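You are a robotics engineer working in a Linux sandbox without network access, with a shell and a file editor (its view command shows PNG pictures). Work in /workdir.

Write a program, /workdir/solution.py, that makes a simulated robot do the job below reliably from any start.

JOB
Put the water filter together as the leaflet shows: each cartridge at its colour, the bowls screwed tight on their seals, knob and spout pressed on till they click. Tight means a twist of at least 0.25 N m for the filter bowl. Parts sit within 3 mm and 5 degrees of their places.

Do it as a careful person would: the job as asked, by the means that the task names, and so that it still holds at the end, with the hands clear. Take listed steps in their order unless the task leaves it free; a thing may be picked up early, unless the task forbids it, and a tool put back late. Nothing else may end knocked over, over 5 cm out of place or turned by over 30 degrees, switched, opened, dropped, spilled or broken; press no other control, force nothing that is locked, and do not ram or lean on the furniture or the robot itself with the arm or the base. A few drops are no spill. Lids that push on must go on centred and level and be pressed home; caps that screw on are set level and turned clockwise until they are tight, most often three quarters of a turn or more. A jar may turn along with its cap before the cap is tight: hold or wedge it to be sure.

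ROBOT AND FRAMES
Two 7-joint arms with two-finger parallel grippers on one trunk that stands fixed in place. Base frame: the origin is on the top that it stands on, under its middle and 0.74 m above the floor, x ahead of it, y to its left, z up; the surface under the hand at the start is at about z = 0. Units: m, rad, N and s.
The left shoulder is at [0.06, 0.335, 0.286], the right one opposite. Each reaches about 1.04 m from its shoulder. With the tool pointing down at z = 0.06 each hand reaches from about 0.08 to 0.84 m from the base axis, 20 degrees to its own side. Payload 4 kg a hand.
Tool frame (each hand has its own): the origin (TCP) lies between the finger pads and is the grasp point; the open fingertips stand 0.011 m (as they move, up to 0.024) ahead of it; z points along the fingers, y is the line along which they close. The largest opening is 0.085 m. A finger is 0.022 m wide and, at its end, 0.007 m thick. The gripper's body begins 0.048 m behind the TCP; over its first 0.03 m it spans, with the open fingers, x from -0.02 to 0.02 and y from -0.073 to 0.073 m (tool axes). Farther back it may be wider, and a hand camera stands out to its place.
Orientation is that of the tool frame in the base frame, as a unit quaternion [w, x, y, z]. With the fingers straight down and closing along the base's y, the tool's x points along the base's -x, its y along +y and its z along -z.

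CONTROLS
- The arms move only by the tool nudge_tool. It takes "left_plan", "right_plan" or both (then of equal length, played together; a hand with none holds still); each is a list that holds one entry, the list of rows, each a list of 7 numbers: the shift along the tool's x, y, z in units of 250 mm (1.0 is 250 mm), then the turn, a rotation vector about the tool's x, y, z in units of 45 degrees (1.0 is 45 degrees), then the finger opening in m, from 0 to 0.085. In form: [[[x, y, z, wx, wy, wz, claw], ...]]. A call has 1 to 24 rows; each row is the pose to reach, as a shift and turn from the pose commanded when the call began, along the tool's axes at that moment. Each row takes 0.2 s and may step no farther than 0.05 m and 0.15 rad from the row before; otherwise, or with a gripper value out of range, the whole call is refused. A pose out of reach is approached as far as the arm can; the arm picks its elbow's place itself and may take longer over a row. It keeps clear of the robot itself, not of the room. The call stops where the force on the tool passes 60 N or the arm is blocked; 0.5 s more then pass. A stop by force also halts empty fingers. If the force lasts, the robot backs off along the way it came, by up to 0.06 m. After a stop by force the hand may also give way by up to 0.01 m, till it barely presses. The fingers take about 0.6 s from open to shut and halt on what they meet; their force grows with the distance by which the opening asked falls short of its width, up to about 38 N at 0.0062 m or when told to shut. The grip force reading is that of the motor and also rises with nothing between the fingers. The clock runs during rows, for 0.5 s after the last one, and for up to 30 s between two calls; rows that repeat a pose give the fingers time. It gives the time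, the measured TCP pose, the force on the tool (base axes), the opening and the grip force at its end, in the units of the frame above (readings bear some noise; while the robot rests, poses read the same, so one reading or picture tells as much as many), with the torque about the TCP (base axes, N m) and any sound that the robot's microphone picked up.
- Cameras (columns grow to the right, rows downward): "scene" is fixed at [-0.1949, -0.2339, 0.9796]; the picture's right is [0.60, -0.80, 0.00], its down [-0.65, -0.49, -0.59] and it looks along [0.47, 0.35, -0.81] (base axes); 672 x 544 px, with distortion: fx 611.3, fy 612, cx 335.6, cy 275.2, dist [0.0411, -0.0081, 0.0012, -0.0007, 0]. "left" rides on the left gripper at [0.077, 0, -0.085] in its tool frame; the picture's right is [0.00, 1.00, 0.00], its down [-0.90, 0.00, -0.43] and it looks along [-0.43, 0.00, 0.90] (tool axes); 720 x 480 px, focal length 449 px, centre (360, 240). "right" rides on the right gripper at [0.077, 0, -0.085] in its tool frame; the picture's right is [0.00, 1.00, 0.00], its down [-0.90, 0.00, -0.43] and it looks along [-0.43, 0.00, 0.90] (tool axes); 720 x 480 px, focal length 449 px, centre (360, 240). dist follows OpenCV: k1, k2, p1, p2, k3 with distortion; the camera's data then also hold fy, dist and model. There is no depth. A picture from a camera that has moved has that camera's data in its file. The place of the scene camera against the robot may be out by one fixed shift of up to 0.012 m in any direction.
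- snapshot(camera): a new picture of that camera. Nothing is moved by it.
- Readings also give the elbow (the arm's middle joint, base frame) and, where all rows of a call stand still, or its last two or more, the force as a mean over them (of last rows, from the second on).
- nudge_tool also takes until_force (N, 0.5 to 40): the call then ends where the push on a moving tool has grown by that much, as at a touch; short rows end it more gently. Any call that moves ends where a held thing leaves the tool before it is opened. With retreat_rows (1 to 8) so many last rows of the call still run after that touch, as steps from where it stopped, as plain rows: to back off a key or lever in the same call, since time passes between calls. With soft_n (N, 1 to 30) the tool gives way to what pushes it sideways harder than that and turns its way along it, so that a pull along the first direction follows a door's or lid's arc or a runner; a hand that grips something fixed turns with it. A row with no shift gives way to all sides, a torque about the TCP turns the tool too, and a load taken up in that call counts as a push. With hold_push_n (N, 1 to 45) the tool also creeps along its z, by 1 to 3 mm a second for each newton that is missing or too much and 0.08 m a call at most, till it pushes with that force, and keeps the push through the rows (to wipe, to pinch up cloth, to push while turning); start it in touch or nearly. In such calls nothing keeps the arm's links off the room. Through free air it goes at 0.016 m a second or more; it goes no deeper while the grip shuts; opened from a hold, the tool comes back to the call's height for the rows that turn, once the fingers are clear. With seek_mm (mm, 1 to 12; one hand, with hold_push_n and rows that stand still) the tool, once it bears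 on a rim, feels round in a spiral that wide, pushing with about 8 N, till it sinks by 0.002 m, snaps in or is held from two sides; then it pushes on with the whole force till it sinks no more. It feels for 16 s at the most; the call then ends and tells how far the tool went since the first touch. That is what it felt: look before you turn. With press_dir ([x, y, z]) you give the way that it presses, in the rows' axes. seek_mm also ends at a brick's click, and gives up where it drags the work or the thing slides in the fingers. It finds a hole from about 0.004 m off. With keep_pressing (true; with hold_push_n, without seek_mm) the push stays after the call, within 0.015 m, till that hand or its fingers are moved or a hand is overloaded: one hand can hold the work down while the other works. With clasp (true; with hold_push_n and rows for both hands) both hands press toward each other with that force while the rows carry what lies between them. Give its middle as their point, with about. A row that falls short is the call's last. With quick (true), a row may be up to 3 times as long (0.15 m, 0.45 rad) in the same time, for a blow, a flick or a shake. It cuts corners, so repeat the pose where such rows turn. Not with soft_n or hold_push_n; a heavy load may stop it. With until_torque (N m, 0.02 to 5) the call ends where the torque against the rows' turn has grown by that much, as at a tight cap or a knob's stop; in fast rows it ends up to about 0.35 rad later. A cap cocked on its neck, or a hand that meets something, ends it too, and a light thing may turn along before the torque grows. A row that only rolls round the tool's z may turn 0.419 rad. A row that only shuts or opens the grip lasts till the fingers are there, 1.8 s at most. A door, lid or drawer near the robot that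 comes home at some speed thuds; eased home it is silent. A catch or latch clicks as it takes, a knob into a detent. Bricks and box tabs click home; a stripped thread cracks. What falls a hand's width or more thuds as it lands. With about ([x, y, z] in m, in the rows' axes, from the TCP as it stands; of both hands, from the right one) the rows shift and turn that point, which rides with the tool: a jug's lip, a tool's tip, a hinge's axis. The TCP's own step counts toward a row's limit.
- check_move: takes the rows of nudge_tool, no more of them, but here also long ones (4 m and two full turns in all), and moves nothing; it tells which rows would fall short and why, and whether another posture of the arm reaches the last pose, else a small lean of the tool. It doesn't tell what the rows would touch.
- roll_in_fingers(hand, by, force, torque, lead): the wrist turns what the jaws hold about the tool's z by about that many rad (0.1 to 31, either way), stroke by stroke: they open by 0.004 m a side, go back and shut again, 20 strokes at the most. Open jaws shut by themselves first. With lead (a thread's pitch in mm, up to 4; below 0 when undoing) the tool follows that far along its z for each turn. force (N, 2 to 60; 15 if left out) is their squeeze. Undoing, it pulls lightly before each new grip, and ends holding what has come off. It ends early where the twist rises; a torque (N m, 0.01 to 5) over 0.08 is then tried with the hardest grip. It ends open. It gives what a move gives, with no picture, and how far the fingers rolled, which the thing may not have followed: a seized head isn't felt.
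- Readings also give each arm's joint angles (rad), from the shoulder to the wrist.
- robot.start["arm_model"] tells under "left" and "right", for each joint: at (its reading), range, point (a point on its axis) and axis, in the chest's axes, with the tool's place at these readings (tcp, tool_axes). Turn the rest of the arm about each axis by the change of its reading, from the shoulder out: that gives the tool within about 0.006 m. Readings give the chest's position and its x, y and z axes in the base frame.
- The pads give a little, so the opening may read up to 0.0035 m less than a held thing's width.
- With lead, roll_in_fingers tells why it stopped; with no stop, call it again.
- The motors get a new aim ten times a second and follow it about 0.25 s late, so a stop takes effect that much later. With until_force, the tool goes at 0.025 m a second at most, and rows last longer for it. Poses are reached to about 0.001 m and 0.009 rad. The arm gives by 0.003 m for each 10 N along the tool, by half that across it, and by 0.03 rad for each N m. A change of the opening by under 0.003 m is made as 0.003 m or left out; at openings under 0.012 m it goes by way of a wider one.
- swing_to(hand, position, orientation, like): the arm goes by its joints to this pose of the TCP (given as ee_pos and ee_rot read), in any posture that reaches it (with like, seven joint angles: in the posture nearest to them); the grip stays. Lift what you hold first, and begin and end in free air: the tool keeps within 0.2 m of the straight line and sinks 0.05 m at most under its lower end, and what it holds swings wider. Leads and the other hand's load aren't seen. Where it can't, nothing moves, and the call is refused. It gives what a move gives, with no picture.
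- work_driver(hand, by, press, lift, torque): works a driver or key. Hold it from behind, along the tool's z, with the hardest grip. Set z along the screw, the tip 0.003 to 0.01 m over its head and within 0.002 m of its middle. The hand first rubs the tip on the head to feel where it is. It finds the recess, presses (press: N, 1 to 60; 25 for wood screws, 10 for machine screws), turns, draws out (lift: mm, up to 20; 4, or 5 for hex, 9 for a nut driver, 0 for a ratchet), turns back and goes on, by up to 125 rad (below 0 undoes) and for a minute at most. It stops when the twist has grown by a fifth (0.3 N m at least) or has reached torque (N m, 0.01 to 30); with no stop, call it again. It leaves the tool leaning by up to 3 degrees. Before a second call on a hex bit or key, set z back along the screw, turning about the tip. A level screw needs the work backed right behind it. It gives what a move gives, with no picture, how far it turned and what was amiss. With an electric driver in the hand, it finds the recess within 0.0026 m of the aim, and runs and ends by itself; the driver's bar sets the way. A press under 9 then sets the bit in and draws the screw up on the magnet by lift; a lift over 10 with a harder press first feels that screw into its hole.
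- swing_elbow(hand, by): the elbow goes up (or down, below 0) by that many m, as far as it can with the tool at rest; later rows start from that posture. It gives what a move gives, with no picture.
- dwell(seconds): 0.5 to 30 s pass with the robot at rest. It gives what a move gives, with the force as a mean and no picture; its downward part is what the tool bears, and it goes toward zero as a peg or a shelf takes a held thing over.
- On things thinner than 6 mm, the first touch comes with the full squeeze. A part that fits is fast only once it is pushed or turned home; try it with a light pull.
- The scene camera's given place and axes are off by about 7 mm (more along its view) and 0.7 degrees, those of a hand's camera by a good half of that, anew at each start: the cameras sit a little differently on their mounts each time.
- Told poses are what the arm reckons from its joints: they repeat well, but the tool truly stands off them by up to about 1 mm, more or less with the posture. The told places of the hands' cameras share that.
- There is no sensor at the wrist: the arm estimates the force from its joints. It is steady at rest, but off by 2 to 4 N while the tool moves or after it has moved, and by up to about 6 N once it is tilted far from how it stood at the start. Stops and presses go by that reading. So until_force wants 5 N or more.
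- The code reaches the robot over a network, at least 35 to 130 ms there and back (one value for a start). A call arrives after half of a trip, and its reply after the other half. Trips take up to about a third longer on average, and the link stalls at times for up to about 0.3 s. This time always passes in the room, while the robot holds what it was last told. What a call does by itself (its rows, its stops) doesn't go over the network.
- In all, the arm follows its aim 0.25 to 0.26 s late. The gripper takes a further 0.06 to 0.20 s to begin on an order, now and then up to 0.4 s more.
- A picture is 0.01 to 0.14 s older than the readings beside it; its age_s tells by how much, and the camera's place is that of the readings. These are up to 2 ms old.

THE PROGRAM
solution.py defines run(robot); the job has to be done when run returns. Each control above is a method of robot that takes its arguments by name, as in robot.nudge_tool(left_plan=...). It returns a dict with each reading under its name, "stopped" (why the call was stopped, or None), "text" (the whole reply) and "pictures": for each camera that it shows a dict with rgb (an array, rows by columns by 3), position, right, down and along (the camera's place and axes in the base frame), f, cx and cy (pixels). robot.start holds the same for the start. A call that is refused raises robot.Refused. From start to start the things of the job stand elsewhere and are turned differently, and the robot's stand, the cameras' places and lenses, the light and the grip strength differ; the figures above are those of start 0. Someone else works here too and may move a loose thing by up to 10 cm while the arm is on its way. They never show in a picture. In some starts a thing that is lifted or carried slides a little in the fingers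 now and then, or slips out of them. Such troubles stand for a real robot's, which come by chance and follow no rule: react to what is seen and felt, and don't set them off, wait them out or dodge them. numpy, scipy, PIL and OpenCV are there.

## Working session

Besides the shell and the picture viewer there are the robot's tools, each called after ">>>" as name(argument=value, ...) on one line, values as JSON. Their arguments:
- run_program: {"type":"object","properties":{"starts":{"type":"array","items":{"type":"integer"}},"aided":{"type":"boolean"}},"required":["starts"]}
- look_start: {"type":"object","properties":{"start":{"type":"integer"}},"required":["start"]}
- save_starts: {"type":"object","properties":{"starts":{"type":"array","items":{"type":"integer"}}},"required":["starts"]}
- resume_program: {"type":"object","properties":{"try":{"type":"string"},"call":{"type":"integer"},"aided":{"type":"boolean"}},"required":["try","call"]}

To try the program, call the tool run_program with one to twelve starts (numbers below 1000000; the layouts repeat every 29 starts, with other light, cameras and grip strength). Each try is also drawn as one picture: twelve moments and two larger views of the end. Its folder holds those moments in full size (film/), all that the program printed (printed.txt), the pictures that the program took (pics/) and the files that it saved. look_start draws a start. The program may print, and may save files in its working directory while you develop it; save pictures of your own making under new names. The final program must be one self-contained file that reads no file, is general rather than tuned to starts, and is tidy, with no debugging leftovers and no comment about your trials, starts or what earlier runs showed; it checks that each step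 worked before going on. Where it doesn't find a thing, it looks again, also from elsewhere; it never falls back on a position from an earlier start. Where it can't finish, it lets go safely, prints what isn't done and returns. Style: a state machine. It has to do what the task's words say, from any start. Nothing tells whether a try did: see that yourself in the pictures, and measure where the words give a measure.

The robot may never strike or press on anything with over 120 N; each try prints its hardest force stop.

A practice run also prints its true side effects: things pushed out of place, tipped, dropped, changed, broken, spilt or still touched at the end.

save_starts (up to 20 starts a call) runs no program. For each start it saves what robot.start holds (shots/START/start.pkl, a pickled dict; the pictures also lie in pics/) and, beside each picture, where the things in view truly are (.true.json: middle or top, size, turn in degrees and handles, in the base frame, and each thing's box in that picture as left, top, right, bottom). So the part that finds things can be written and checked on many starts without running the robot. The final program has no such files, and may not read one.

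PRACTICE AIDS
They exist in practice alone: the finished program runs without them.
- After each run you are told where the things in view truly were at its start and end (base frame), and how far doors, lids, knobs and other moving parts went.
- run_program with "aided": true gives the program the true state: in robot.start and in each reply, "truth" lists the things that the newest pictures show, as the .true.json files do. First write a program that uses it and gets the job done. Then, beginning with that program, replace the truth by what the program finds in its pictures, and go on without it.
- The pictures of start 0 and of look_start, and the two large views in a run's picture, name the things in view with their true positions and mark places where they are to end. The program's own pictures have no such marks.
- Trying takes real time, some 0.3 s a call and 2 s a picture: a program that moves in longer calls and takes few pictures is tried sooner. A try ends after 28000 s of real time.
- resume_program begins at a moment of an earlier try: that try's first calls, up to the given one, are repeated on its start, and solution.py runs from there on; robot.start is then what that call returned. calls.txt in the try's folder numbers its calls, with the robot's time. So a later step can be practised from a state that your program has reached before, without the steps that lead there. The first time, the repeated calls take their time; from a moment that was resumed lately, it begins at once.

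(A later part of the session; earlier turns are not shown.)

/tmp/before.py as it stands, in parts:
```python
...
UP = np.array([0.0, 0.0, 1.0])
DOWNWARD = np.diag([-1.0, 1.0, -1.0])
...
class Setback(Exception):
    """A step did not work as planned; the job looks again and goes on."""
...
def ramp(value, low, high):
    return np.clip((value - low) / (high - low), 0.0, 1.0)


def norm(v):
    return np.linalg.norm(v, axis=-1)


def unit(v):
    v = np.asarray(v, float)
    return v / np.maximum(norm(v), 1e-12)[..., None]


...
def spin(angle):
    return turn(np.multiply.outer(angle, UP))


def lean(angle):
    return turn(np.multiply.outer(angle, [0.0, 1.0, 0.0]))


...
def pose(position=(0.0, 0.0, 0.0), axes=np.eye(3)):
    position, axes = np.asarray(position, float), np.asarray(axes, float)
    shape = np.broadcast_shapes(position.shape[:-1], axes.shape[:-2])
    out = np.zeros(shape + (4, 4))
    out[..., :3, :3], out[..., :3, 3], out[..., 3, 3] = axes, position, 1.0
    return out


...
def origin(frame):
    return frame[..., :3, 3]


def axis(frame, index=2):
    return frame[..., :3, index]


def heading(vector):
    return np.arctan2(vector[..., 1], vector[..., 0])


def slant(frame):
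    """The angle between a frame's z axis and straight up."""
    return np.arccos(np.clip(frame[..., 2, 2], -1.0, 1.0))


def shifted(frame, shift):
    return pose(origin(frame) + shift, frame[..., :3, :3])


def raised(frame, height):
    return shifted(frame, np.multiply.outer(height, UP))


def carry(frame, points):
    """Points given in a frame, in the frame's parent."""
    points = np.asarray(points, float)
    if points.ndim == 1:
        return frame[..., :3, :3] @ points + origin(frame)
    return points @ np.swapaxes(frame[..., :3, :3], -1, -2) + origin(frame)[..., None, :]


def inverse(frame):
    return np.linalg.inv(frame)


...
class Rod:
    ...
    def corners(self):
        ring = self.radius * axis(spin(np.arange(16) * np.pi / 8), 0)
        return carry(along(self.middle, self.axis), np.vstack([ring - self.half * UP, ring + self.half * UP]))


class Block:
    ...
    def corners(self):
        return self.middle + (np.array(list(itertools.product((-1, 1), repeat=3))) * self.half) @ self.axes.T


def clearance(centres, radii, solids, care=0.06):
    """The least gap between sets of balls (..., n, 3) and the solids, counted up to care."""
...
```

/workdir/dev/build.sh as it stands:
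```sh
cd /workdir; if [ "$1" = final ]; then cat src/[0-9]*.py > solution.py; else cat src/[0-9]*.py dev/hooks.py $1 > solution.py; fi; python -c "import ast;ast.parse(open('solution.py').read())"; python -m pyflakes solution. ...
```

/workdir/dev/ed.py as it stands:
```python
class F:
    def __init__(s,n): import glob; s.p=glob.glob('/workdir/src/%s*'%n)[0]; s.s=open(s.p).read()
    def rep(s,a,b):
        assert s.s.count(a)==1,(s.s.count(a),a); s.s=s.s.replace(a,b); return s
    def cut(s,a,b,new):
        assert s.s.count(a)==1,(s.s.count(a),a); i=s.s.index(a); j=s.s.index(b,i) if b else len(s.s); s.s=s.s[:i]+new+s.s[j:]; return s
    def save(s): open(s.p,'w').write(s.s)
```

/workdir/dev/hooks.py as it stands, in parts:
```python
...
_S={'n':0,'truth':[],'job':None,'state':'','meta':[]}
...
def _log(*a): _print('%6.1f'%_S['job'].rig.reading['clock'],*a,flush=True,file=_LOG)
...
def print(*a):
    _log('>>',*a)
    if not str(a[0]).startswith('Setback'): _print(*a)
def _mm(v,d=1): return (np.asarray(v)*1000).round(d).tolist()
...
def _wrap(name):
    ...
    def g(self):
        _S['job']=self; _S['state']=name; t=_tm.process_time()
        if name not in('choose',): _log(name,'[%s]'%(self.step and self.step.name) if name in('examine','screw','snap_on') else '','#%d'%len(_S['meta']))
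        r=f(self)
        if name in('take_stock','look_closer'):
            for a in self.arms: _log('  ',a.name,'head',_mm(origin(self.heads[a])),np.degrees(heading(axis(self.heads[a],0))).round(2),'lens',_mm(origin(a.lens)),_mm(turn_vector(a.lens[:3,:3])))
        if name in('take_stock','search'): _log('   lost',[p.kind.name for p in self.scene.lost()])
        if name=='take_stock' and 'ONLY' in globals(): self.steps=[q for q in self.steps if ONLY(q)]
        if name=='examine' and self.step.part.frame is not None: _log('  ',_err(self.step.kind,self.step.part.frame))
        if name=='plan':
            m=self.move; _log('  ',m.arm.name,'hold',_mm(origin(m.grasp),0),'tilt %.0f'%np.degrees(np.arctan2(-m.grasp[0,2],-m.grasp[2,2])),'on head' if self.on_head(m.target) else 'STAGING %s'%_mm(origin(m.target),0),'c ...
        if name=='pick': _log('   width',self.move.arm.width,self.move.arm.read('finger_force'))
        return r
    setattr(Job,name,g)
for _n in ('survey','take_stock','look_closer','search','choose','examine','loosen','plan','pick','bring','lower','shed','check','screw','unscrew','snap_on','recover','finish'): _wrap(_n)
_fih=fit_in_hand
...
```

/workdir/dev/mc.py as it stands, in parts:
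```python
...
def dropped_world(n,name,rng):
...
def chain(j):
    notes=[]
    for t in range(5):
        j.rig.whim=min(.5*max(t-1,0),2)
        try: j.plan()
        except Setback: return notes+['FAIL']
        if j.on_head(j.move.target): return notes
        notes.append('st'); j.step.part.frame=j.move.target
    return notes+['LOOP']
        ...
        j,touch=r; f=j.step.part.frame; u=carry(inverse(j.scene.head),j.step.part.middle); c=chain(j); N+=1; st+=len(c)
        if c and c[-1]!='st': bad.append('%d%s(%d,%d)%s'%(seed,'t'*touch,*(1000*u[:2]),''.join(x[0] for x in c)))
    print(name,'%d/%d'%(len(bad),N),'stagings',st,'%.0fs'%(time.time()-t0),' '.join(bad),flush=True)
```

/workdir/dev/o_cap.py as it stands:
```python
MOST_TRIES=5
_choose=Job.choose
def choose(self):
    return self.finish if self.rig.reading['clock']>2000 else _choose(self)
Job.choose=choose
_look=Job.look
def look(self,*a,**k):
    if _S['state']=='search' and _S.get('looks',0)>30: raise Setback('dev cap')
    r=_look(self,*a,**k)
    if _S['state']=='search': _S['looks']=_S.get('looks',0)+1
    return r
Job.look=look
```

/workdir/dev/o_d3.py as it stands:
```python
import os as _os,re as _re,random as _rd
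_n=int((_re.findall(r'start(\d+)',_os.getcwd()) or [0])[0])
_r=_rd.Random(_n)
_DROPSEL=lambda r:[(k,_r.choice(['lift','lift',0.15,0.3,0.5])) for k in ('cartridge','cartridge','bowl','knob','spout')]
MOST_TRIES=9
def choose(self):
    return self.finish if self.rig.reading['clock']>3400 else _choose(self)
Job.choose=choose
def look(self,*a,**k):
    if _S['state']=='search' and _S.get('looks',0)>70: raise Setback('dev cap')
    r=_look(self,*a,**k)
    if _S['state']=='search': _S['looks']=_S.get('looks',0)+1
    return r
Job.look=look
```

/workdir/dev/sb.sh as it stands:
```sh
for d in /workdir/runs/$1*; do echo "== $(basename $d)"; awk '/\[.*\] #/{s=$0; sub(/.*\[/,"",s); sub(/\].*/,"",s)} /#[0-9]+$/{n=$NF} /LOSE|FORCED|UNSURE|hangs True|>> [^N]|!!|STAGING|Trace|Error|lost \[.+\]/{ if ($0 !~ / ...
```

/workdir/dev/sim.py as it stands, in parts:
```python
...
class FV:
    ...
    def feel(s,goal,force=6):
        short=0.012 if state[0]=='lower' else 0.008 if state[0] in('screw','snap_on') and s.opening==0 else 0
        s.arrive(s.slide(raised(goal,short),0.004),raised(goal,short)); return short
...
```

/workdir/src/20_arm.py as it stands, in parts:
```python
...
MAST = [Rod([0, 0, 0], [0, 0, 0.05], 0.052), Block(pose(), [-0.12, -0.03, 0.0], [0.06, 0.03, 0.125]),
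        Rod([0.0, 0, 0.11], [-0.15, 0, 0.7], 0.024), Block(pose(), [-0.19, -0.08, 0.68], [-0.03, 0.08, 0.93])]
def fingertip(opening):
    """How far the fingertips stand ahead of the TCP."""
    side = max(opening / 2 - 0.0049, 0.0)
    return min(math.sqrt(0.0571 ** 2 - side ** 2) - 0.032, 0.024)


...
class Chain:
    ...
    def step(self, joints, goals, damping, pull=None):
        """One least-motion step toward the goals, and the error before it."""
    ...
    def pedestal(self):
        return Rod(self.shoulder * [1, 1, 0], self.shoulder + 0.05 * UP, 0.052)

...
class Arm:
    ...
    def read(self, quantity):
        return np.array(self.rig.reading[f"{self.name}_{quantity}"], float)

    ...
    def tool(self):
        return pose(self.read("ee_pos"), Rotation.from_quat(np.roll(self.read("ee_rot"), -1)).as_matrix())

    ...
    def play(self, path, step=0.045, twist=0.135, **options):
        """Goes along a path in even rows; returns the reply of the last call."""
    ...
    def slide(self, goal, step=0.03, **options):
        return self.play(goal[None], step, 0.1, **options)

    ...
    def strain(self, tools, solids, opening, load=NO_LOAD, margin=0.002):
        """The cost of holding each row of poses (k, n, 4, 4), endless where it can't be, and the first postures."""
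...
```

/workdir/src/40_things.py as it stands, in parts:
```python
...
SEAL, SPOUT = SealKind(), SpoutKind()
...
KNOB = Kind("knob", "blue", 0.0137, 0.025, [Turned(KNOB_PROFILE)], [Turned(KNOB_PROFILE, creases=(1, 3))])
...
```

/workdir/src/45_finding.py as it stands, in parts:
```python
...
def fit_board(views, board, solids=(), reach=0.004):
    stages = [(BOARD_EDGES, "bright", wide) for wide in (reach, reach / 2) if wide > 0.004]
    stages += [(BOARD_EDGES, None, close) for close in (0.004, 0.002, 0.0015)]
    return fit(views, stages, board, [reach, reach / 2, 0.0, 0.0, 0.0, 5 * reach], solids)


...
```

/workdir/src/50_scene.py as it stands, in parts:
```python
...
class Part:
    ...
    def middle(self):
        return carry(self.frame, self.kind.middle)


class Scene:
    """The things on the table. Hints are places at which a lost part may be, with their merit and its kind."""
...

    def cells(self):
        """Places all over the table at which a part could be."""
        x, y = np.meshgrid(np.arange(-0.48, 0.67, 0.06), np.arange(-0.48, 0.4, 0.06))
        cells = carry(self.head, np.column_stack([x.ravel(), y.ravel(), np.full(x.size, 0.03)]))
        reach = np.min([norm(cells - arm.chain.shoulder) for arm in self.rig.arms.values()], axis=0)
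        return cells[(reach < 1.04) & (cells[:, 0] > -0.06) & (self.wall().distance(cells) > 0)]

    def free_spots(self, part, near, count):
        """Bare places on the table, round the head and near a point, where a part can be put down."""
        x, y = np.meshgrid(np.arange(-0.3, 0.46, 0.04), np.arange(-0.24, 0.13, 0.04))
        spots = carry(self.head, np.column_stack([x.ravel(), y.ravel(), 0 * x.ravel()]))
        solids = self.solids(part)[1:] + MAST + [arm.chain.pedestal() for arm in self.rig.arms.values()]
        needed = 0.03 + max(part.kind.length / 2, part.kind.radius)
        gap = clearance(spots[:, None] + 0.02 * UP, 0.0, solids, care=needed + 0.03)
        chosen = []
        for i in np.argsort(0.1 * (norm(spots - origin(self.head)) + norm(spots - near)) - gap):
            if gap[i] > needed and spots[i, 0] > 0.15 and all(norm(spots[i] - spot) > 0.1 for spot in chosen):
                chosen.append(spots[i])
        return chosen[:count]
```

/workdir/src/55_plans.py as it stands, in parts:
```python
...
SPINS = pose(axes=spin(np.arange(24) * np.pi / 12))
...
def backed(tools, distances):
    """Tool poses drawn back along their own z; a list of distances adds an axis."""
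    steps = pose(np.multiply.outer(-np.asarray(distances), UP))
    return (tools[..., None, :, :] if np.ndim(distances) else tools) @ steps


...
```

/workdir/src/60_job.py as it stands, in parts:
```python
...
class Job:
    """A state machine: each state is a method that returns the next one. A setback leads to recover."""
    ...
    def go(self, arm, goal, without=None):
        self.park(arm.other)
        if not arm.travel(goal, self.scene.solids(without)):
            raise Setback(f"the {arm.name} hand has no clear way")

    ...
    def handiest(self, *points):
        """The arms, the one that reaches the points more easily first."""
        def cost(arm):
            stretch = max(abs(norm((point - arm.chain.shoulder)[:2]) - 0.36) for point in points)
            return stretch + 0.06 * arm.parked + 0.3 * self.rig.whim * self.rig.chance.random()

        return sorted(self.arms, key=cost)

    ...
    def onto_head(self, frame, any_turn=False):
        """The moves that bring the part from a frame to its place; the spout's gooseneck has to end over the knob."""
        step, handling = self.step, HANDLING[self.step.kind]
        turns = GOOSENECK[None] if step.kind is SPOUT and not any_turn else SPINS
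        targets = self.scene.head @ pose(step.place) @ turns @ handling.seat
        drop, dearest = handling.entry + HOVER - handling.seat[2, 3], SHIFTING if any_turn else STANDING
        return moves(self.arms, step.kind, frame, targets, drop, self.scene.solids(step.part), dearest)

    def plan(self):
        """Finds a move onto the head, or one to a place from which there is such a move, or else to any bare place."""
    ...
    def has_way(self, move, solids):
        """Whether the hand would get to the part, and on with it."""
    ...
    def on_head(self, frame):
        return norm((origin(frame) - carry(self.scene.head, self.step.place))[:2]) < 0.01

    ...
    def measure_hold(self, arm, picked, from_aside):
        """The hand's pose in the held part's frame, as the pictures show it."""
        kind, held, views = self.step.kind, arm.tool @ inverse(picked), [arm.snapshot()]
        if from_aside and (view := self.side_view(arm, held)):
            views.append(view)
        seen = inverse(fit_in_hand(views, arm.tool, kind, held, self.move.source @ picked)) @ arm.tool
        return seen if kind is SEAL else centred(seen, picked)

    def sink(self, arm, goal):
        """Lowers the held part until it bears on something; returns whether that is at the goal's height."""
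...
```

```bash
cd /workdir/dev && python - <<'E'
from ed import F
F('50').cut("        board, share = fit_board(views, self.board, clutter)\n","        if share > 0.55:",
"""        board, share = max((fit_board(views, self.board, clutter, reach) for reach in (0.004, 0.016)),
                           key=lambda item: item[1])
""").rep("""    def free_spots(self, part, near, count):""",'''    def surroundings(self, part):
        """All that stands on the table besides a part, the robot's own feet included."""
        return self.solids(part)[1:] + MAST + [arm.chain.pedestal() for arm in self.rig.arms.values()]

    def free_spots(self, part, near, count):''').rep("""        solids = self.solids(part)[1:] + MAST + [arm.chain.pedestal() for arm in self.rig.arms.values()]
        needed =""","        needed =").rep("clearance(spots[:, None] + 0.02 * UP, 0.0, solids, care=needed + 0.03)","clearance(spots[:, None] + 0.02 * UP, 0.0, self.surroundings(part), care=needed + 0.03)").rep('''        return chosen[:count]
''','''        return chosen[:count]

    def ways_out(self, part):
        """Level shifts that take a part away from what it lies against, the best first."""
        shifts = np.concatenate([length * axis(self.head @ SPINS, 0) for length in (0.04, 0.08, 0.16, 0.24)])
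        frames, balls = shifted(part.frame, shifts[:, None] * np.linspace(0.0, 1.0, 13)[:, None]), part.kind.balls()
        gaps = clearance(carry(frames, balls[:, :3]), balls[:, 3], self.surroundings(part), care=0.03)
        useful = (gaps.min(axis=1) > min(gaps[0, 0], 0.0) - 0.003) & (gaps[:, -1] > min(gaps[0, 0] + 0.008, 0.025))
        return shifts[useful][np.argsort((8 * norm(shifts) - 150 * gaps[:, -1] - 30 * gaps.mean(axis=1))[useful])]
''').save()
F('55').rep('''def drawing(spout, height):''','''def dragging(kind, frame, shift):
    """Tool paths on which the shut fingertips come down on a round part, draw it along and rise again."""
    top = carry(frame, kind.middle)
    top[2] = kind.solids(frame)[0].corners()[:, 2].max()
    tilts, bearings, rolls = (grid.ravel() for grid in np.meshgrid([0.0, 0.35, 0.7], np.arange(8), np.arange(4)))
    axes = spin(heading(shift) + bearings * np.pi / 4) @ lean(tilts) @ DOWNWARD @ spin(rolls * np.pi / 2)
    way = np.vstack([0.05 * UP, np.outer(np.linspace(0.0, 1.0, 5), shift), shift + 0.05 * UP])
    return shifted(backed(pose(top, axes), fingertip(0.0) - 0.01 * np.sin(tilts).max() * 0)[:, None], way), 3 * tilts


def drawing(spout, height):''').rep(" - 0.01 * np.sin(tilts).max() * 0","").save()
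F('60').rep('''        raise Setback(f"no hand can bring the {kind.name} to its place")
''','''        if kind in (SEAL, SPOUT):
            raise Setback(f"no hand can bring the {kind.name} to its place")
        return self.drag

    def drag(self):
        """A round part that lies too tightly for any hold is drawn into the open under the shut fingertips."""
        part, solids = self.step.part, self.scene.solids(self.step.part)
        for shift, arm in itertools.product(self.scene.ways_out(part)[:12], self.handiest(part.middle)):
            paths, costs = dragging(part.kind, part.frame, shift)
            costs += arm.strain(paths, solids, 0.0)[0]
            path = paths[np.argmin(costs)]
            if np.isfinite(costs.min()) and arm.has_way(arm.tool, path[0], self.scene.solids()):
                break
        else:
            raise Setback(f"no hand can get at the {part.kind.name}")
        arm.opening = 0.0
        self.go(arm, path[0])
        if 0.002 < arm.feel(raised(path[1], -0.012)) < 0.024:
            arm.play(raised(path[1:-1], arm.tool[2, 3] - path[1, 2, 3] - 0.003), 0.005)
            part.frame = shifted(part.frame, shift / 2)
        arm.slide(raised(arm.tool, 0.05), 0.015)
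        return self.choose
''').rep('''    def sink(self, arm, goal):
        """Lowers the held part until it bears on something; returns whether that is at the goal's height."""
        kind, deepest = self.step.kind, raised(goal, -0.012)
        height = arm.feel(deepest) - 0.012
''','''    def sink(self, arm, goal, picked):
        """Lowers the held part until it bears on something; returns whether that is at the goal's height.

        While the spout feels for its socket, it can swing in the fingers and come down beside it, just as low.
        """
        kind, height = self.step.kind, arm.feel(raised(goal, -0.012)) - 0.012
''').rep('''            height = arm.tool[2, 3] - goal[2, 3]
''','''            height = arm.tool[2, 3] - goal[2, 3]
            if kind is SPOUT and not self.on_head(arm.tool @ inverse(self.measure_hold(arm, picked, True))):
                return False
''').rep("if self.sink(arm, goal):","if self.sink(arm, goal, picked):").save()
E
sed -i "s/'loosen','plan','pick'/'loosen','plan','drag','pick'/; s/        if name=='plan':/        if name=='plan' and r!=self.drag:/" hooks.py
python - <<'E'
s=open('/workdir/dev/mc.py').read()
s=s.replace("""        try: j.plan()
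        except Setback: return notes+['FAIL']
""","""        try: r=j.plan()
        except Setback: return notes+['FAIL']
        if r==j.drag:
            p=j.step.part; solids=j.scene.solids(p)
            for shift,arm in itertools.product(j.scene.ways_out(p)[:12],j.handiest(p.middle)):
                paths,costs=dragging(p.kind,p.frame,shift); costs+=arm.strain(paths,solids,0.0)[0]
                if np.isfinite(costs.min()) and arm.has_way(arm.tool,paths[np.argmin(costs)][0],j.scene.solids()): break
            else: return notes+['FAIL']
            roll=slant(p.frame)>1 and abs(unit(shift)@axis(p.frame))<.8
            print('   drag',p.kind.name,(carry(inverse(j.scene.head),p.middle)*1000).round(),(shift@j.scene.head[:3,:3]*1000).round(),'roll'*int(roll),'tilt %.0f'%(180-np.degrees(slant(paths[np.argmin(costs)][0]))))
            p.frame=shifted(p.frame,.02*unit(shift) if roll else shift); notes.append('dr'); continue
""").replace("if c and c[-1]!='st'","if c and c[-1] not in('st','dr')")
open('/workdir/dev/mc.py','w').write(s)
E
timeout 570 python mc.py cartridge,knob,bowl 116
```

```text
   drag black cartridge [-344.  -85.   18.] [40. -0.  0.] roll tilt 40
   drag black cartridge [-324.  -85.   18.] [40. -0.  0.] roll tilt 40
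   drag black cartridge [-304.  -85.   18.] [40. -0.  0.] roll tilt 40
   drag white cartridge [-332.   96.   18.] [40. -0.  0.] roll tilt 40
   drag black cartridge [ 19. 167.  18.] [ -0. -40.   0.] roll tilt 0
cartridge 0/116 stagings 93 182s 
   drag knob [172. -66.  14.] [ 10. -39.   0.]  tilt 20
   drag knob [ 89. -67.  14.] [ 69. -40.   0.] roll tilt 40
   drag knob [107. -77.  14.] [ 77. -21.   0.] roll tilt 20
   drag knob [234. -35.  14.] [ 35. -20.   0.] roll tilt 20
   drag knob [142. -67.  14.] [ 28. -28.   0.] roll tilt 20
   drag knob [128. -66.  14.] [-28. -28.   0.]  tilt 20
   drag knob [163. -66.  14.] [ 20. -35.   0.] roll tilt 20
   drag knob [ 120. -108.   14.] [80. -0.  0.]  tilt 20
   drag knob [119. -67.  14.] [ 69. -40.   0.] roll tilt 20
   drag knob [ 89. -65.  14.] [ -0. -40.   0.] roll tilt 20
   drag knob [171. -67.  14.] [ 28. -28.   0.] roll tilt 20
   drag knob [ 174. -138.   14.] [39. 10.  0.] roll tilt 20
   drag knob [ 193. -133.   14.] [39. 10.  0.] roll tilt 20
knob 2/116 stagings 98 128s 74(216,-86)sssssL 103t(173,-138)ddsssL
   drag bowl [453. -73.  28.] [ 10. -39.   0.] roll tilt 20
   drag bowl [287. 216.  28.] [ 28. -28.   0.] roll tilt 40
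   drag bowl [302. 143.  29.] [40. -0.  0.] roll tilt 20
   drag bowl [300. 193.  29.] [ 35. -20.   0.] roll tilt 20
   drag bowl [131. 117.  29.] [232. -62.   0.]  tilt 0
   drag bowl [225. 157.  29.] [40. -0.  0.] roll tilt 20
bowl 0/116 stagings 18 78s 
```

```bash
cd /workdir/dev && cat > mc4.py <<'E'
from mc import *
for seed in (74,103):
    j,touch=dropped_world(seed%29,'knob',np.random.default_rng(seed)); p=j.step.part
    if seed==103: p.frame=shifted(p.frame,j.scene.head[:3,:3]@[.04,.01,0])
    print(seed,origin(j.scene.head).round(3))
    for t in range(5):
        j.rig.whim=min(.5*max(t-1,0),2); n=len(list(itertools.islice(j.onto_head(p.frame),12)))
        r=j.plan()
        if r==j.drag: print('drag'); break
        m=j.move; print('  at',p.middle.round(3),'tilt %.0f'%np.degrees(slant(p.frame)),'direct',n,m.arm.name,(origin(m.grasp)*1000).round(),'->',carry(m.target,KNOB.middle).round(3),'tilt %.0f'%np.degrees(slant(m.target)),j.on_head(m.target))
        if j.on_head(m.target): break
        p.frame=m.target
E
python mc4.py; grep -n "" ../runs/061_start464/calls.txt | awk '$2>975 && $2<1010' | cut -d: -f2 | tr '\n' ';' | cut -c1-900
```

```text
74 [ 0.509  0.045 -0.   ]
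  at [ 0.725 -0.042  0.014] tilt 90 direct 0 right [15.  0. 13.] -> [ 0.768 -0.195  0.018] tilt 90 False
  at [ 0.768 -0.195  0.018] tilt 90 direct 0 right [14.  0. -1.] -> [ 0.768 -0.195  0.018] tilt 90 False
  at [ 0.768 -0.195  0.018] tilt 90 direct 0 right [14.  0. -1.] -> [ 0.768 -0.195  0.018] tilt 90 False
  at [ 0.768 -0.195  0.018] tilt 90 direct 0 right [14.  0. -1.] -> [ 0.768 -0.195  0.018] tilt 90 False
  at [ 0.768 -0.195  0.018] tilt 90 direct 0 right [14.  0. -1.] -> [ 0.768 -0.195  0.018] tilt 90 False
103 [ 0.509  0.045 -0.   ]
  at [ 0.722 -0.083  0.014] tilt 90 direct 0 left [17.  0.  6.] -> [ 0.768 -0.075  0.018] tilt 90 False
  at [ 0.768 -0.075  0.018] tilt 90 direct 0 left [14.  0. -1.] -> [ 0.768 -0.075  0.018] tilt 90 False
  at [ 0.768 -0.075  0.018] tilt 90 direct 0 left [14.  0. -1.] -> [ 0.768 -0.075  0.018] tilt 90 False
  at [ 0.768 -0.075  0.018] tilt 90 direct 0 left [14.  0. -1.] -> [ 0.768 -0.075  0.018] tilt 90 False
  at [ 0.768 -0.075  0.018] tilt 90 direct 0 right [14.  0. -1.] -> [ 0.768 -0.075  0.018] tilt 90 False
546 976.4 s nudge_tool;547 977.6 s nudge_tool;548 979.0 s nudge_tool;549 981.7 s nudge_tool;550 982.9 s nudge_tool;551 983.8 s nudge_tool;552 984.1 s check_move;553 987.3 s nudge_tool;554 987.5 s snapshot;555 987.9 s check_move;556 991.5 s nudge_tool;557 991.7 s snapshot;558 994.3 s check_move;559 996.1 s nudge_tool;560 996.3 s snapshot;561 996.7 s check_move;562 999.4 s nudge_tool;563 999.5 s snapshot;564 1004.0 s swing_to;565 1006.8 s swing_to;566 1006.9 s snapshot;
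```

```bash
cd /workdir/dev && python - <<'E'
from ed import F
F('50').rep('''        chosen = []
        for i in np.argsort(0.1 * (norm(spots - origin(self.head)) + norm(spots - near)) - gap):
''','''        way, chosen = norm(spots - origin(self.head)) + norm(spots - near), []
        for i in np.argsort(0.1 * way + 0.1 * ramp(self.stretch(spots), 0.6, 0.8) - gap):
''').rep('''        reach = np.min([norm(cells - arm.chain.shoulder) for arm in self.rig.arms.values()], axis=0)
        return cells[(reach < 1.04) &''','''        return cells[(self.stretch(cells) < 1.04) &''').rep('''    def cells(self):
''','''    def stretch(self, points):
        """How far points are from the nearer shoulder."""
        return np.min([norm(points - arm.chain.shoulder) for arm in self.rig.arms.values()], axis=0)

    def cells(self):
''').save()
E
python mc4.py
cat > o_dr.py <<'E'
# forced drags before the first plan of a cartridge, a bowl and the knob; only those steps are run
import os as _os,re as _re
_n=int((_re.findall(r'start(\d+)',_os.getcwd()) or [0])[0])
_seen={}
_plan=Job.plan
_ways=Scene.ways_out
def ways_out(self,part):
    w=_ways(self,part)
    if _S.get('forced'):
        r=np.random.default_rng(_n); w=w[norm(w)<(0.05 if _n%2 else 0.17)]; w=w[r.permutation(len(w))]
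    return w
Scene.ways_out=ways_out
def plan(self):
    k=self.step.kind
    if _seen.get(k.name,0)<2: _seen[k.name]=_seen.get(k.name,0)+1; _S['forced']=True; return self.drag
    self.step.done=True
    return self.choose
Job.plan=plan
ONLY=lambda q:q.name in('white cartridge at the white neck','bowl at the white neck','knob')
_dragging=dragging
def dragging(kind,frame,shift):
    _S['shift']=shift; _S['from']=carry(frame,kind.middle); _S['ax']=axis(frame); return _dragging(kind,frame,shift)
_drag=Job.drag
def drag(self):
    r=_drag(self); _log('   DRAG',self.step.kind.name,'from',_mm(_S['from'],0),'axis',_S['ax'].round(2),'by',_mm(_S['shift'],0)); return r
Job.drag=drag
_ex=Job.examine
def examine(self):
    r=_ex(self)
    if 'from' in _S and self.step.part.frame is not None: _log('   NOW',self.step.kind.name,_mm(self.step.part.middle-_S['from'],0),'tilt %.0f'%np.degrees(slant(self.step.part.frame)))
    return r
Job.examine=examine
E
cd .. && sh dev/build.sh "dev/o_cap.py dev/o_dr.py"
```

```text
74 [ 0.509  0.045 -0.   ]
  at [ 0.725 -0.042  0.014] tilt 90 direct 0 left [21.  0. 13.] -> [ 0.288 -0.034  0.018] tilt 90 False
  at [ 0.288 -0.034  0.018] tilt 90 direct 0 right [-8.  0. 30.] -> [ 0.288 -0.034  0.012] tilt 0 False
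  at [ 0.288 -0.034  0.012] tilt 0 direct 12 right [ 8.  0. 30.] -> [0.684 0.018 0.055] tilt 0 True
103 [ 0.509  0.045 -0.   ]
  at [ 0.722 -0.083  0.014] tilt 90 direct 0 left [17.  0.  6.] -> [ 0.288 -0.034  0.018] tilt 90 False
  at [ 0.288 -0.034  0.018] tilt 90 direct 0 left [14.  0. 26.] -> [ 0.288 -0.034  0.012] tilt 0 False
  at [ 0.288 -0.034  0.012] tilt 0 direct 12 right [ 8.  0. 30.] -> [0.684 0.018 0.055] tilt 0 True
```

>>> run_program(starts=[471,472,473,474], aided=true)

```text
start 471: the program ran to its end; ended at 298 s after 160 calls; force stops 0; side effects: none; picture: runs/062_start471/film.png
truly, at the start (base frame, m): rubber seal middle [0.199, 0.261, 0.023], turned -73.0 degrees; white cartridge middle [0.376, 0.329, 0.052], turned -126.0 degrees; rubber seal middle [0.223, 0.185, 0.023], turned -73.0 degrees; green cartridge middle [0.306, 0.456, 0.052], turned -162.0 degrees; rubber seal middle [0.246, 0.108, 0.023], turned -73.0 degrees; black cartridge middle [0.107, 0.252, 0.052], turned -118.0 degrees; filter bowl middle [0.221, -0.154, 0.028], turned 71.0 degrees; filter bowl middle [0.526, -0.27, 0.028], turned 55.0 degrees; filter bowl middle [0.39, -0.273, 0.028], turned -12.0 degrees; spout middle [0.277, 0.009, 0.086], turned 17.0 degrees; tap knob middle [0.181, -0.068, 0.013], turned -82.0 degrees; leaflet middle [0.629, 0.124, 0.133], turned -79.0 degrees; parts board middle [0.232, 0.154, 0.016], turned -73.0 degrees
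truly, at the end (base frame, m): rubber seal middle [0.199, 0.261, 0.023], turned -73.0 degrees; white cartridge middle [0.445, 0.381, 0.017], turned -104.0 degrees; rubber seal middle [0.223, 0.185, 0.023], turned -73.0 degrees; green cartridge middle [0.306, 0.456, 0.052], turned -162.0 degrees; rubber seal middle [0.246, 0.108, 0.023], turned -73.0 degrees; black cartridge middle [0.107, 0.252, 0.052], turned -118.0 degrees; filter bowl middle [0.157, -0.176, 0.029], turned 70.0 degrees; filter bowl middle [0.526, -0.27, 0.028], turned 55.0 degrees; filter bowl middle [0.39, -0.273, 0.028], turned -12.0 degrees; spout middle [0.277, 0.009, 0.086], turned 17.0 degrees; tap knob middle [0.118, -0.053, 0.013], turned -82.0 degrees
The water filter is put together.
setbacks 0

start 472: the program ran to its end; ended at 354 s after 178 calls; force stops 0; side effects: none; picture: runs/062_start472/film.png
truly, at the start (base frame, m): rubber seal middle [0.214, 0.263, 0.023], turned -85.0 degrees; white cartridge middle [0.383, 0.316, 0.052], turned -134.0 degrees; rubber seal middle [0.221, 0.184, 0.023], turned -85.0 degrees; green cartridge middle [0.409, 0.404, 0.052], turned 55.0 degrees; rubber seal middle [0.229, 0.104, 0.023], turned -85.0 degrees; black cartridge middle [0.31, 0.386, 0.052], turned 16.0 degrees; filter bowl middle [0.266, -0.226, 0.028], turned -54.0 degrees; filter bowl middle [0.467, -0.219, 0.028], turned -97.0 degrees; filter bowl middle [0.364, -0.365, 0.028], turned -116.0 degrees; spout middle [0.238, 0.0, 0.086], turned 5.0 degrees; tap knob middle [0.287, -0.044, 0.013], turned -3.0 degrees; leaflet middle [0.598, 0.138, 0.133], turned -78.0 degrees; parts board middle [0.224, 0.152, 0.016], turned -85.0 degrees
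truly, at the end (base frame, m): rubber seal middle [0.214, 0.263, 0.023], turned -85.0 degrees; white cartridge middle [0.516, 0.456, 0.017], turned 134.0 degrees; rubber seal middle [0.221, 0.184, 0.023], turned -85.0 degrees; green cartridge middle [0.409, 0.404, 0.052], turned 55.0 degrees; rubber seal middle [0.229, 0.104, 0.023], turned -85.0 degrees; black cartridge middle [0.31, 0.386, 0.052], turned 16.0 degrees; filter bowl middle [0.266, -0.226, 0.028], turned -54.0 degrees; filter bowl middle [0.42, -0.203, 0.029], turned -97.0 degrees; filter bowl middle [0.364, -0.365, 0.028], turned -116.0 degrees; spout middle [0.238, 0.0, 0.086], turned 5.0 degrees; tap knob middle [0.094, -0.236, 0.013], turned -3.0 degrees
The water filter is put together.
setbacks 0

start 473: the program ran to its end; ended at 334 s after 164 calls; force stops 0; side effects: none; picture: runs/062_start473/film.png
truly, at the start (base frame, m): rubber seal middle [0.255, 0.276, 0.023], turned -90.0 degrees; white cartridge middle [0.611, 0.362, 0.052], turned -112.0 degrees; rubber seal middle [0.255, 0.196, 0.023], turned -90.0 degrees; green cartridge middle [0.461, 0.436, 0.052], turned -164.0 degrees; rubber seal middle [0.256, 0.116, 0.023], turned -90.0 degrees; black cartridge middle [0.279, 0.388, 0.052], turned 0.0 degrees; filter bowl middle [0.15, -0.103, 0.028], turned 130.0 degrees; filter bowl middle [0.399, -0.17, 0.028], turned -57.0 degrees; filter bowl middle [0.394, -0.346, 0.028], turned -2.0 degrees; spout middle [0.256, 0.012, 0.086], turned 0.0 degrees; tap knob middle [0.251, -0.146, 0.013], turned -50.0 degrees; leaflet middle [0.647, 0.103, 0.133], turned -86.0 degrees; parts board middle [0.256, 0.164, 0.016], turned -90.0 degrees
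truly, at the end (base frame, m): rubber seal middle [0.255, 0.276, 0.023], turned -90.0 degrees; white cartridge middle [0.583, 0.494, 0.017], turned 61.0 degrees; rubber seal middle [0.255, 0.196, 0.023], turned -90.0 degrees; green cartridge middle [0.461, 0.436, 0.052], turned -164.0 degrees; rubber seal middle [0.256, 0.116, 0.023], turned -90.0 degrees; black cartridge middle [0.279, 0.388, 0.052], turned 0.0 degrees; filter bowl middle [0.15, -0.103, 0.028], turned 130.0 degrees; filter bowl middle [0.379, -0.194, 0.029], turned -57.0 degrees; filter bowl middle [0.394, -0.346, 0.028], turned -2.0 degrees; spout middle [0.256, 0.012, 0.086], turned 0.0 degrees; tap knob middle [0.259, -0.07, 0.013], turned -51.0 degrees
The water filter is put together.
setbacks 0

start 474: the program ran to its end; ended at 339 s after 178 calls; force stops 0; side effects: none; picture: runs/062_start474/film.png
truly, at the start (base frame, m): rubber seal middle [0.23, 0.405, 0.023], turned -102.0 degrees; white cartridge middle [0.465, 0.551, 0.052], turned -169.0 degrees; rubber seal middle [0.214, 0.327, 0.023], turned -102.0 degrees; green cartridge middle [0.262, 0.571, 0.052], turned 123.0 degrees; rubber seal middle [0.198, 0.249, 0.023], turned -102.0 degrees; black cartridge middle [0.354, 0.477, 0.052], turned -3.0 degrees; filter bowl middle [0.284, -0.051, 0.028], turned -167.0 degrees; filter bowl middle [0.417, 0.009, 0.028], turned 139.0 degrees; filter bowl middle [0.283, -0.21, 0.028], turned 158.0 degrees; spout middle [0.177, 0.146, 0.086], turned -12.0 degrees; tap knob middle [0.126, 0.06, 0.013], turned -144.0 degrees; leaflet middle [0.592, 0.136, 0.133], turned -90.0 degrees; parts board middle [0.207, 0.296, 0.016], turned -102.0 degrees
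truly, at the end (base frame, m): rubber seal middle [0.23, 0.405, 0.023], turned -102.0 degrees; white cartridge middle [0.517, 0.503, 0.017], turned 27.0 degrees; rubber seal middle [0.214, 0.327, 0.023], turned -102.0 degrees; green cartridge middle [0.262, 0.571, 0.052], turned 123.0 degrees; rubber seal middle [0.198, 0.249, 0.023], turned -102.0 degrees; black cartridge middle [0.354, 0.477, 0.052], turned -3.0 degrees; filter bowl middle [0.284, -0.051, 0.028], turned -167.0 degrees; filter bowl middle [0.381, -0.078, 0.028], turned 137.0 degrees; filter bowl middle [0.283, -0.21, 0.028], turned 158.0 degrees; spout middle [0.177, 0.146, 0.086], turned -12.0 degrees; tap knob middle [0.131, -0.016, 0.013], turned -166.0 degrees
The water filter is put together.
setbacks 0
```

```bash
cd /workdir && for n in 471 472 473 474; do echo == $n; grep -h "DRAG\|NOW\|feel\|!!\|LOSE" runs/062_start$n/log.txt | awk '/NOW/{if(!d)next; d=0} /DRAG/{d=1} {print}' | cut -c8-120; done
```

```text
== 471
   feel short 12.0 z 128.0
   DRAG white cartridge from [377.0, 331.0, 52.0] axis [0. 0. 1.] by [39.0, 10.0, 0.0]
   LOSE white cartridge err [-50.2, -5.2, 35.0] tilt 0/90
   NOW white cartridge [69.0, 11.0, -34.0] tilt 90
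   feel short 10.1 z 57.9
   DRAG white cartridge from [446.0, 341.0, 18.0] axis [ 0.97 -0.24  0.  ] by [-0.0, 40.0, 0.0]
   LOSE white cartridge err [1.4, -19.5, 1.0] tilt 90/90
   NOW white cartridge [-1.0, 41.0, 0.0] tilt 90
   feel short 11.1 z 80.0
   DRAG bowl from [222.0, -153.0, 28.0] axis [ 0.95 -0.32  0.  ] by [-39.0, -10.0, 0.0]
   NOW bowl [-34.0, -6.0, 0.0] tilt 90
   feel short 11.5 z 80.4
   DRAG bowl from [188.0, -159.0, 28.0] axis [ 0.95 -0.32  0.  ] by [-35.0, -20.0, 0.0]
   NOW bowl [-30.0, -16.0, 0.0] tilt 90
   feel short 11.8 z 48.8
   DRAG knob from [183.0, -68.0, 12.0] axis [0. 0. 1.] by [-39.0, -10.0, 0.0]
   LOSE knob err [16.4, 6.2, -0.5] tilt 0/0
   NOW knob [-34.0, -11.0, 0.0] tilt 0
   feel short 11.5 z 48.5
   DRAG knob from [148.0, -78.0, 12.0] axis [0. 0. 1.] by [-28.0, 28.0, 0.0]
   LOSE knob err [16.1, -11.3, -0.5] tilt 0/0
   NOW knob [-31.0, 26.0, 0.0] tilt 0
== 472
   LOSE white cartridge err [-5.2, 0.5, 0.0] tilt 0/0
   feel short 11.9 z 127.9
   DRAG white cartridge from [382.0, 316.0, 52.0] axis [0. 0. 1.] by [113.0, 113.0, 0.0]
   LOSE white cartridge err [35.8, 30.3, 35.0] tilt 0/90
   NOW white cartridge [21.0, 27.0, -34.0] tilt 90
   feel short 10.2 z 58.2
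   DRAG white cartridge from [402.0, 341.0, 18.0] axis [-0.72 -0.69  0.  ] by [113.0, 113.0, 0.0]
   LOSE white cartridge err [-57.8, -58.3, 1.0] tilt 90/90
   NOW white cartridge [115.0, 114.0, 0.0] tilt 90
   feel short 11.9 z 79.9
   DRAG bowl from [466.0, -219.0, 27.0] axis [-0.99  0.12 -0.01] by [77.0, -21.0, 0.0]
   LOSE bowl err [-39.4, 6.5, -1.9] tilt 91/91 yawerr -0
   NOW bowl [78.0, -17.0, 1.0] tilt 90
   feel short 11.0 z 79.8
   DRAG bowl from [544.0, -237.0, 28.0] axis [-0.99  0.12  0.  ] by [-139.0, 80.0, 0.0]
   LOSE bowl err [54.3, 6.2, -0.5] tilt 90/91 yawerr -0
   NOW bowl [-123.0, 33.0, 0.0] tilt 90
   feel short 14.7 z 46.0
   DRAG knob from [287.0, -45.0, 12.0] axis [0. 0. 1.] by [-155.0, -41.0, 0.0]
   LOSE knob err [74.7, 14.8, -0.5] tilt 0/0
   NOW knob [-152.0, -37.0, 0.0] tilt 0
   feel short 19.0 z 50.3
   DRAG knob from [135.0, -81.0, 12.0] axis [0. 0. 1.] by [-41.0, -155.0, 0.0]
   LOSE knob err [20.2, 77.8, -0.5] tilt 0/0
   NOW knob [-42.0, -155.0, 0.0] tilt 0
== 473
   feel short 13.4 z 127.9
   DRAG white cartridge from [612.0, 362.0, 52.0] axis [0. 0. 1.] by [-39.0, 10.0, 0.0]
   LOSE white cartridge err [8.7, -86.1, 35.0] tilt 0/90
   NOW white cartridge [-28.0, 92.0, -34.0] tilt 90
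   feel short 10.4 z 58.3
   DRAG white cartridge from [584.0, 454.0, 18.0] axis [ 0.87 -0.49  0.  ] by [0.0, 40.0, 0.0]
   LOSE white cartridge err [0.6, -20.2, 1.0] tilt 90/90
   NOW white cartridge [0.0, 40.0, 0.0] tilt 90
   feel short 12.2 z 80.7
   DRAG bowl from [399.0, -170.0, 28.0] axis [-0.84 -0.55  0.  ] by [-10.0, -39.0, 0.0]
   NOW bowl [-19.0, -22.0, 0.0] tilt 90
   feel short 30.6 z 99.1
   DRAG bowl from [380.0, -192.0, 28.0] axis [-0.83 -0.55  0.  ] by [39.0, 10.0, 0.0]
   NOW bowl [-1.0, -2.0, 0.0] tilt 90
   feel short 16.3 z 51.8
   DRAG knob from [253.0, -145.0, 12.0] axis [0. 0. 1.] by [0.0, 40.0, 0.0]
   LOSE knob err [3.6, -18.0, -0.5] tilt 0/0
   NOW knob [-2.0, 39.0, 0.0] tilt 0
   feel short 16.0 z 51.5
   DRAG knob from [251.0, -106.0, 12.0] axis [0. 0. 1.] by [10.0, 39.0, 0.0]
   LOSE knob err [-3.0, -16.3, -0.5] tilt 0/0
   NOW knob [9.0, 37.0, 0.0] tilt 0
== 474
   feel short 11.8 z 127.5
   DRAG white cartridge from [464.0, 551.0, 52.0] axis [ 0. -0.  1.] by [40.0, -69.0, 0.0]
   LOSE white cartridge err [46.1, 13.2, 34.7] tilt 0/90
   NOW white cartridge [-27.0, -48.0, -34.0] tilt 90
   feel short 10.1 z 58.0
   DRAG white cartridge from [438.0, 502.0, 18.0] axis [ 0.46 -0.89  0.  ] by [80.0, -0.0, 0.0]
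   LOSE white cartridge err [-38.8, -1.2, 1.0] tilt 90/90
   NOW white cartridge [79.0, 0.0, 0.0] tilt 90
   feel short 10.8 z 79.7
   DRAG bowl from [416.0, 9.0, 29.0] axis [ 0.66  0.75 -0.  ] by [-21.0, -77.0, 0.0]
   LOSE bowl err [22.8, 24.2, -0.5] tilt 90/91 yawerr 1
   NOW bowl [-34.0, -63.0, 0.0] tilt 90
   feel short 10.9 z 79.9
   DRAG bowl from [382.0, -54.0, 29.0] axis [ 0.67  0.74 -0.  ] by [10.0, -39.0, 0.0]
   NOW bowl [-2.0, -24.0, 0.0] tilt 90
   feel short 13.3 z 48.8
   DRAG knob from [126.0, 59.0, 12.0] axis [0. 0. 1.] by [40.0, -69.0, 0.0]
   LOSE knob err [12.8, -32.7, -0.5] tilt 0/0
   NOW knob [7.0, -2.0, 0.0] tilt 0
   feel short 13.5 z 49.0
   DRAG knob from [133.0, 57.0, 12.0] axis [0. 0. 1.] by [-0.0, -80.0, 0.0]
   LOSE knob err [1.8, 32.7, -0.5] tilt 0/0
   NOW knob [-2.0, -74.0, 0.0] tilt 0
```

```bash
cd /workdir/dev && python - <<'E'
from ed import F
F('60').rep("shifted(part.frame, shift / 2)","shifted(part.frame, shift)").save()
E
sed -i "s/_r.choice(\['lift','lift',0.15,0.3,0.5\])/_r.choice(['lift','lift',0.15,0.3,0.5] if _n<475 else ['lift',0.2,0.4,0.6,0.75])/" o_d3.py
sed -i 's/LOSE|FORCED|UNSURE/FORCED|drag  #/' sb.sh; sed -i 's/|!!|/|!! [^t]|/; s/|lost \\\[.+\\\]//' sb.sh; cat sb.sh
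cd .. && sh dev/build.sh "dev/o_cap.py dev/o_d3.py dev/o_drop.py"
```

```text
for d in /workdir/runs/$1*; do echo "== $(basename $d)"; awk '/\[.*\] #/{s=$0; sub(/.*\[/,"",s); sub(/\].*/,"",s)} /#[0-9]+$/{n=$NF} /FORCED|drag  #|hangs True|>> [^N]|!! [^t]|STAGING|Trace|Error/{ if ($0 !~ /put together/) print substr($0,1,150) "  {" s " " n "}"}' $d/log.txt; done
```

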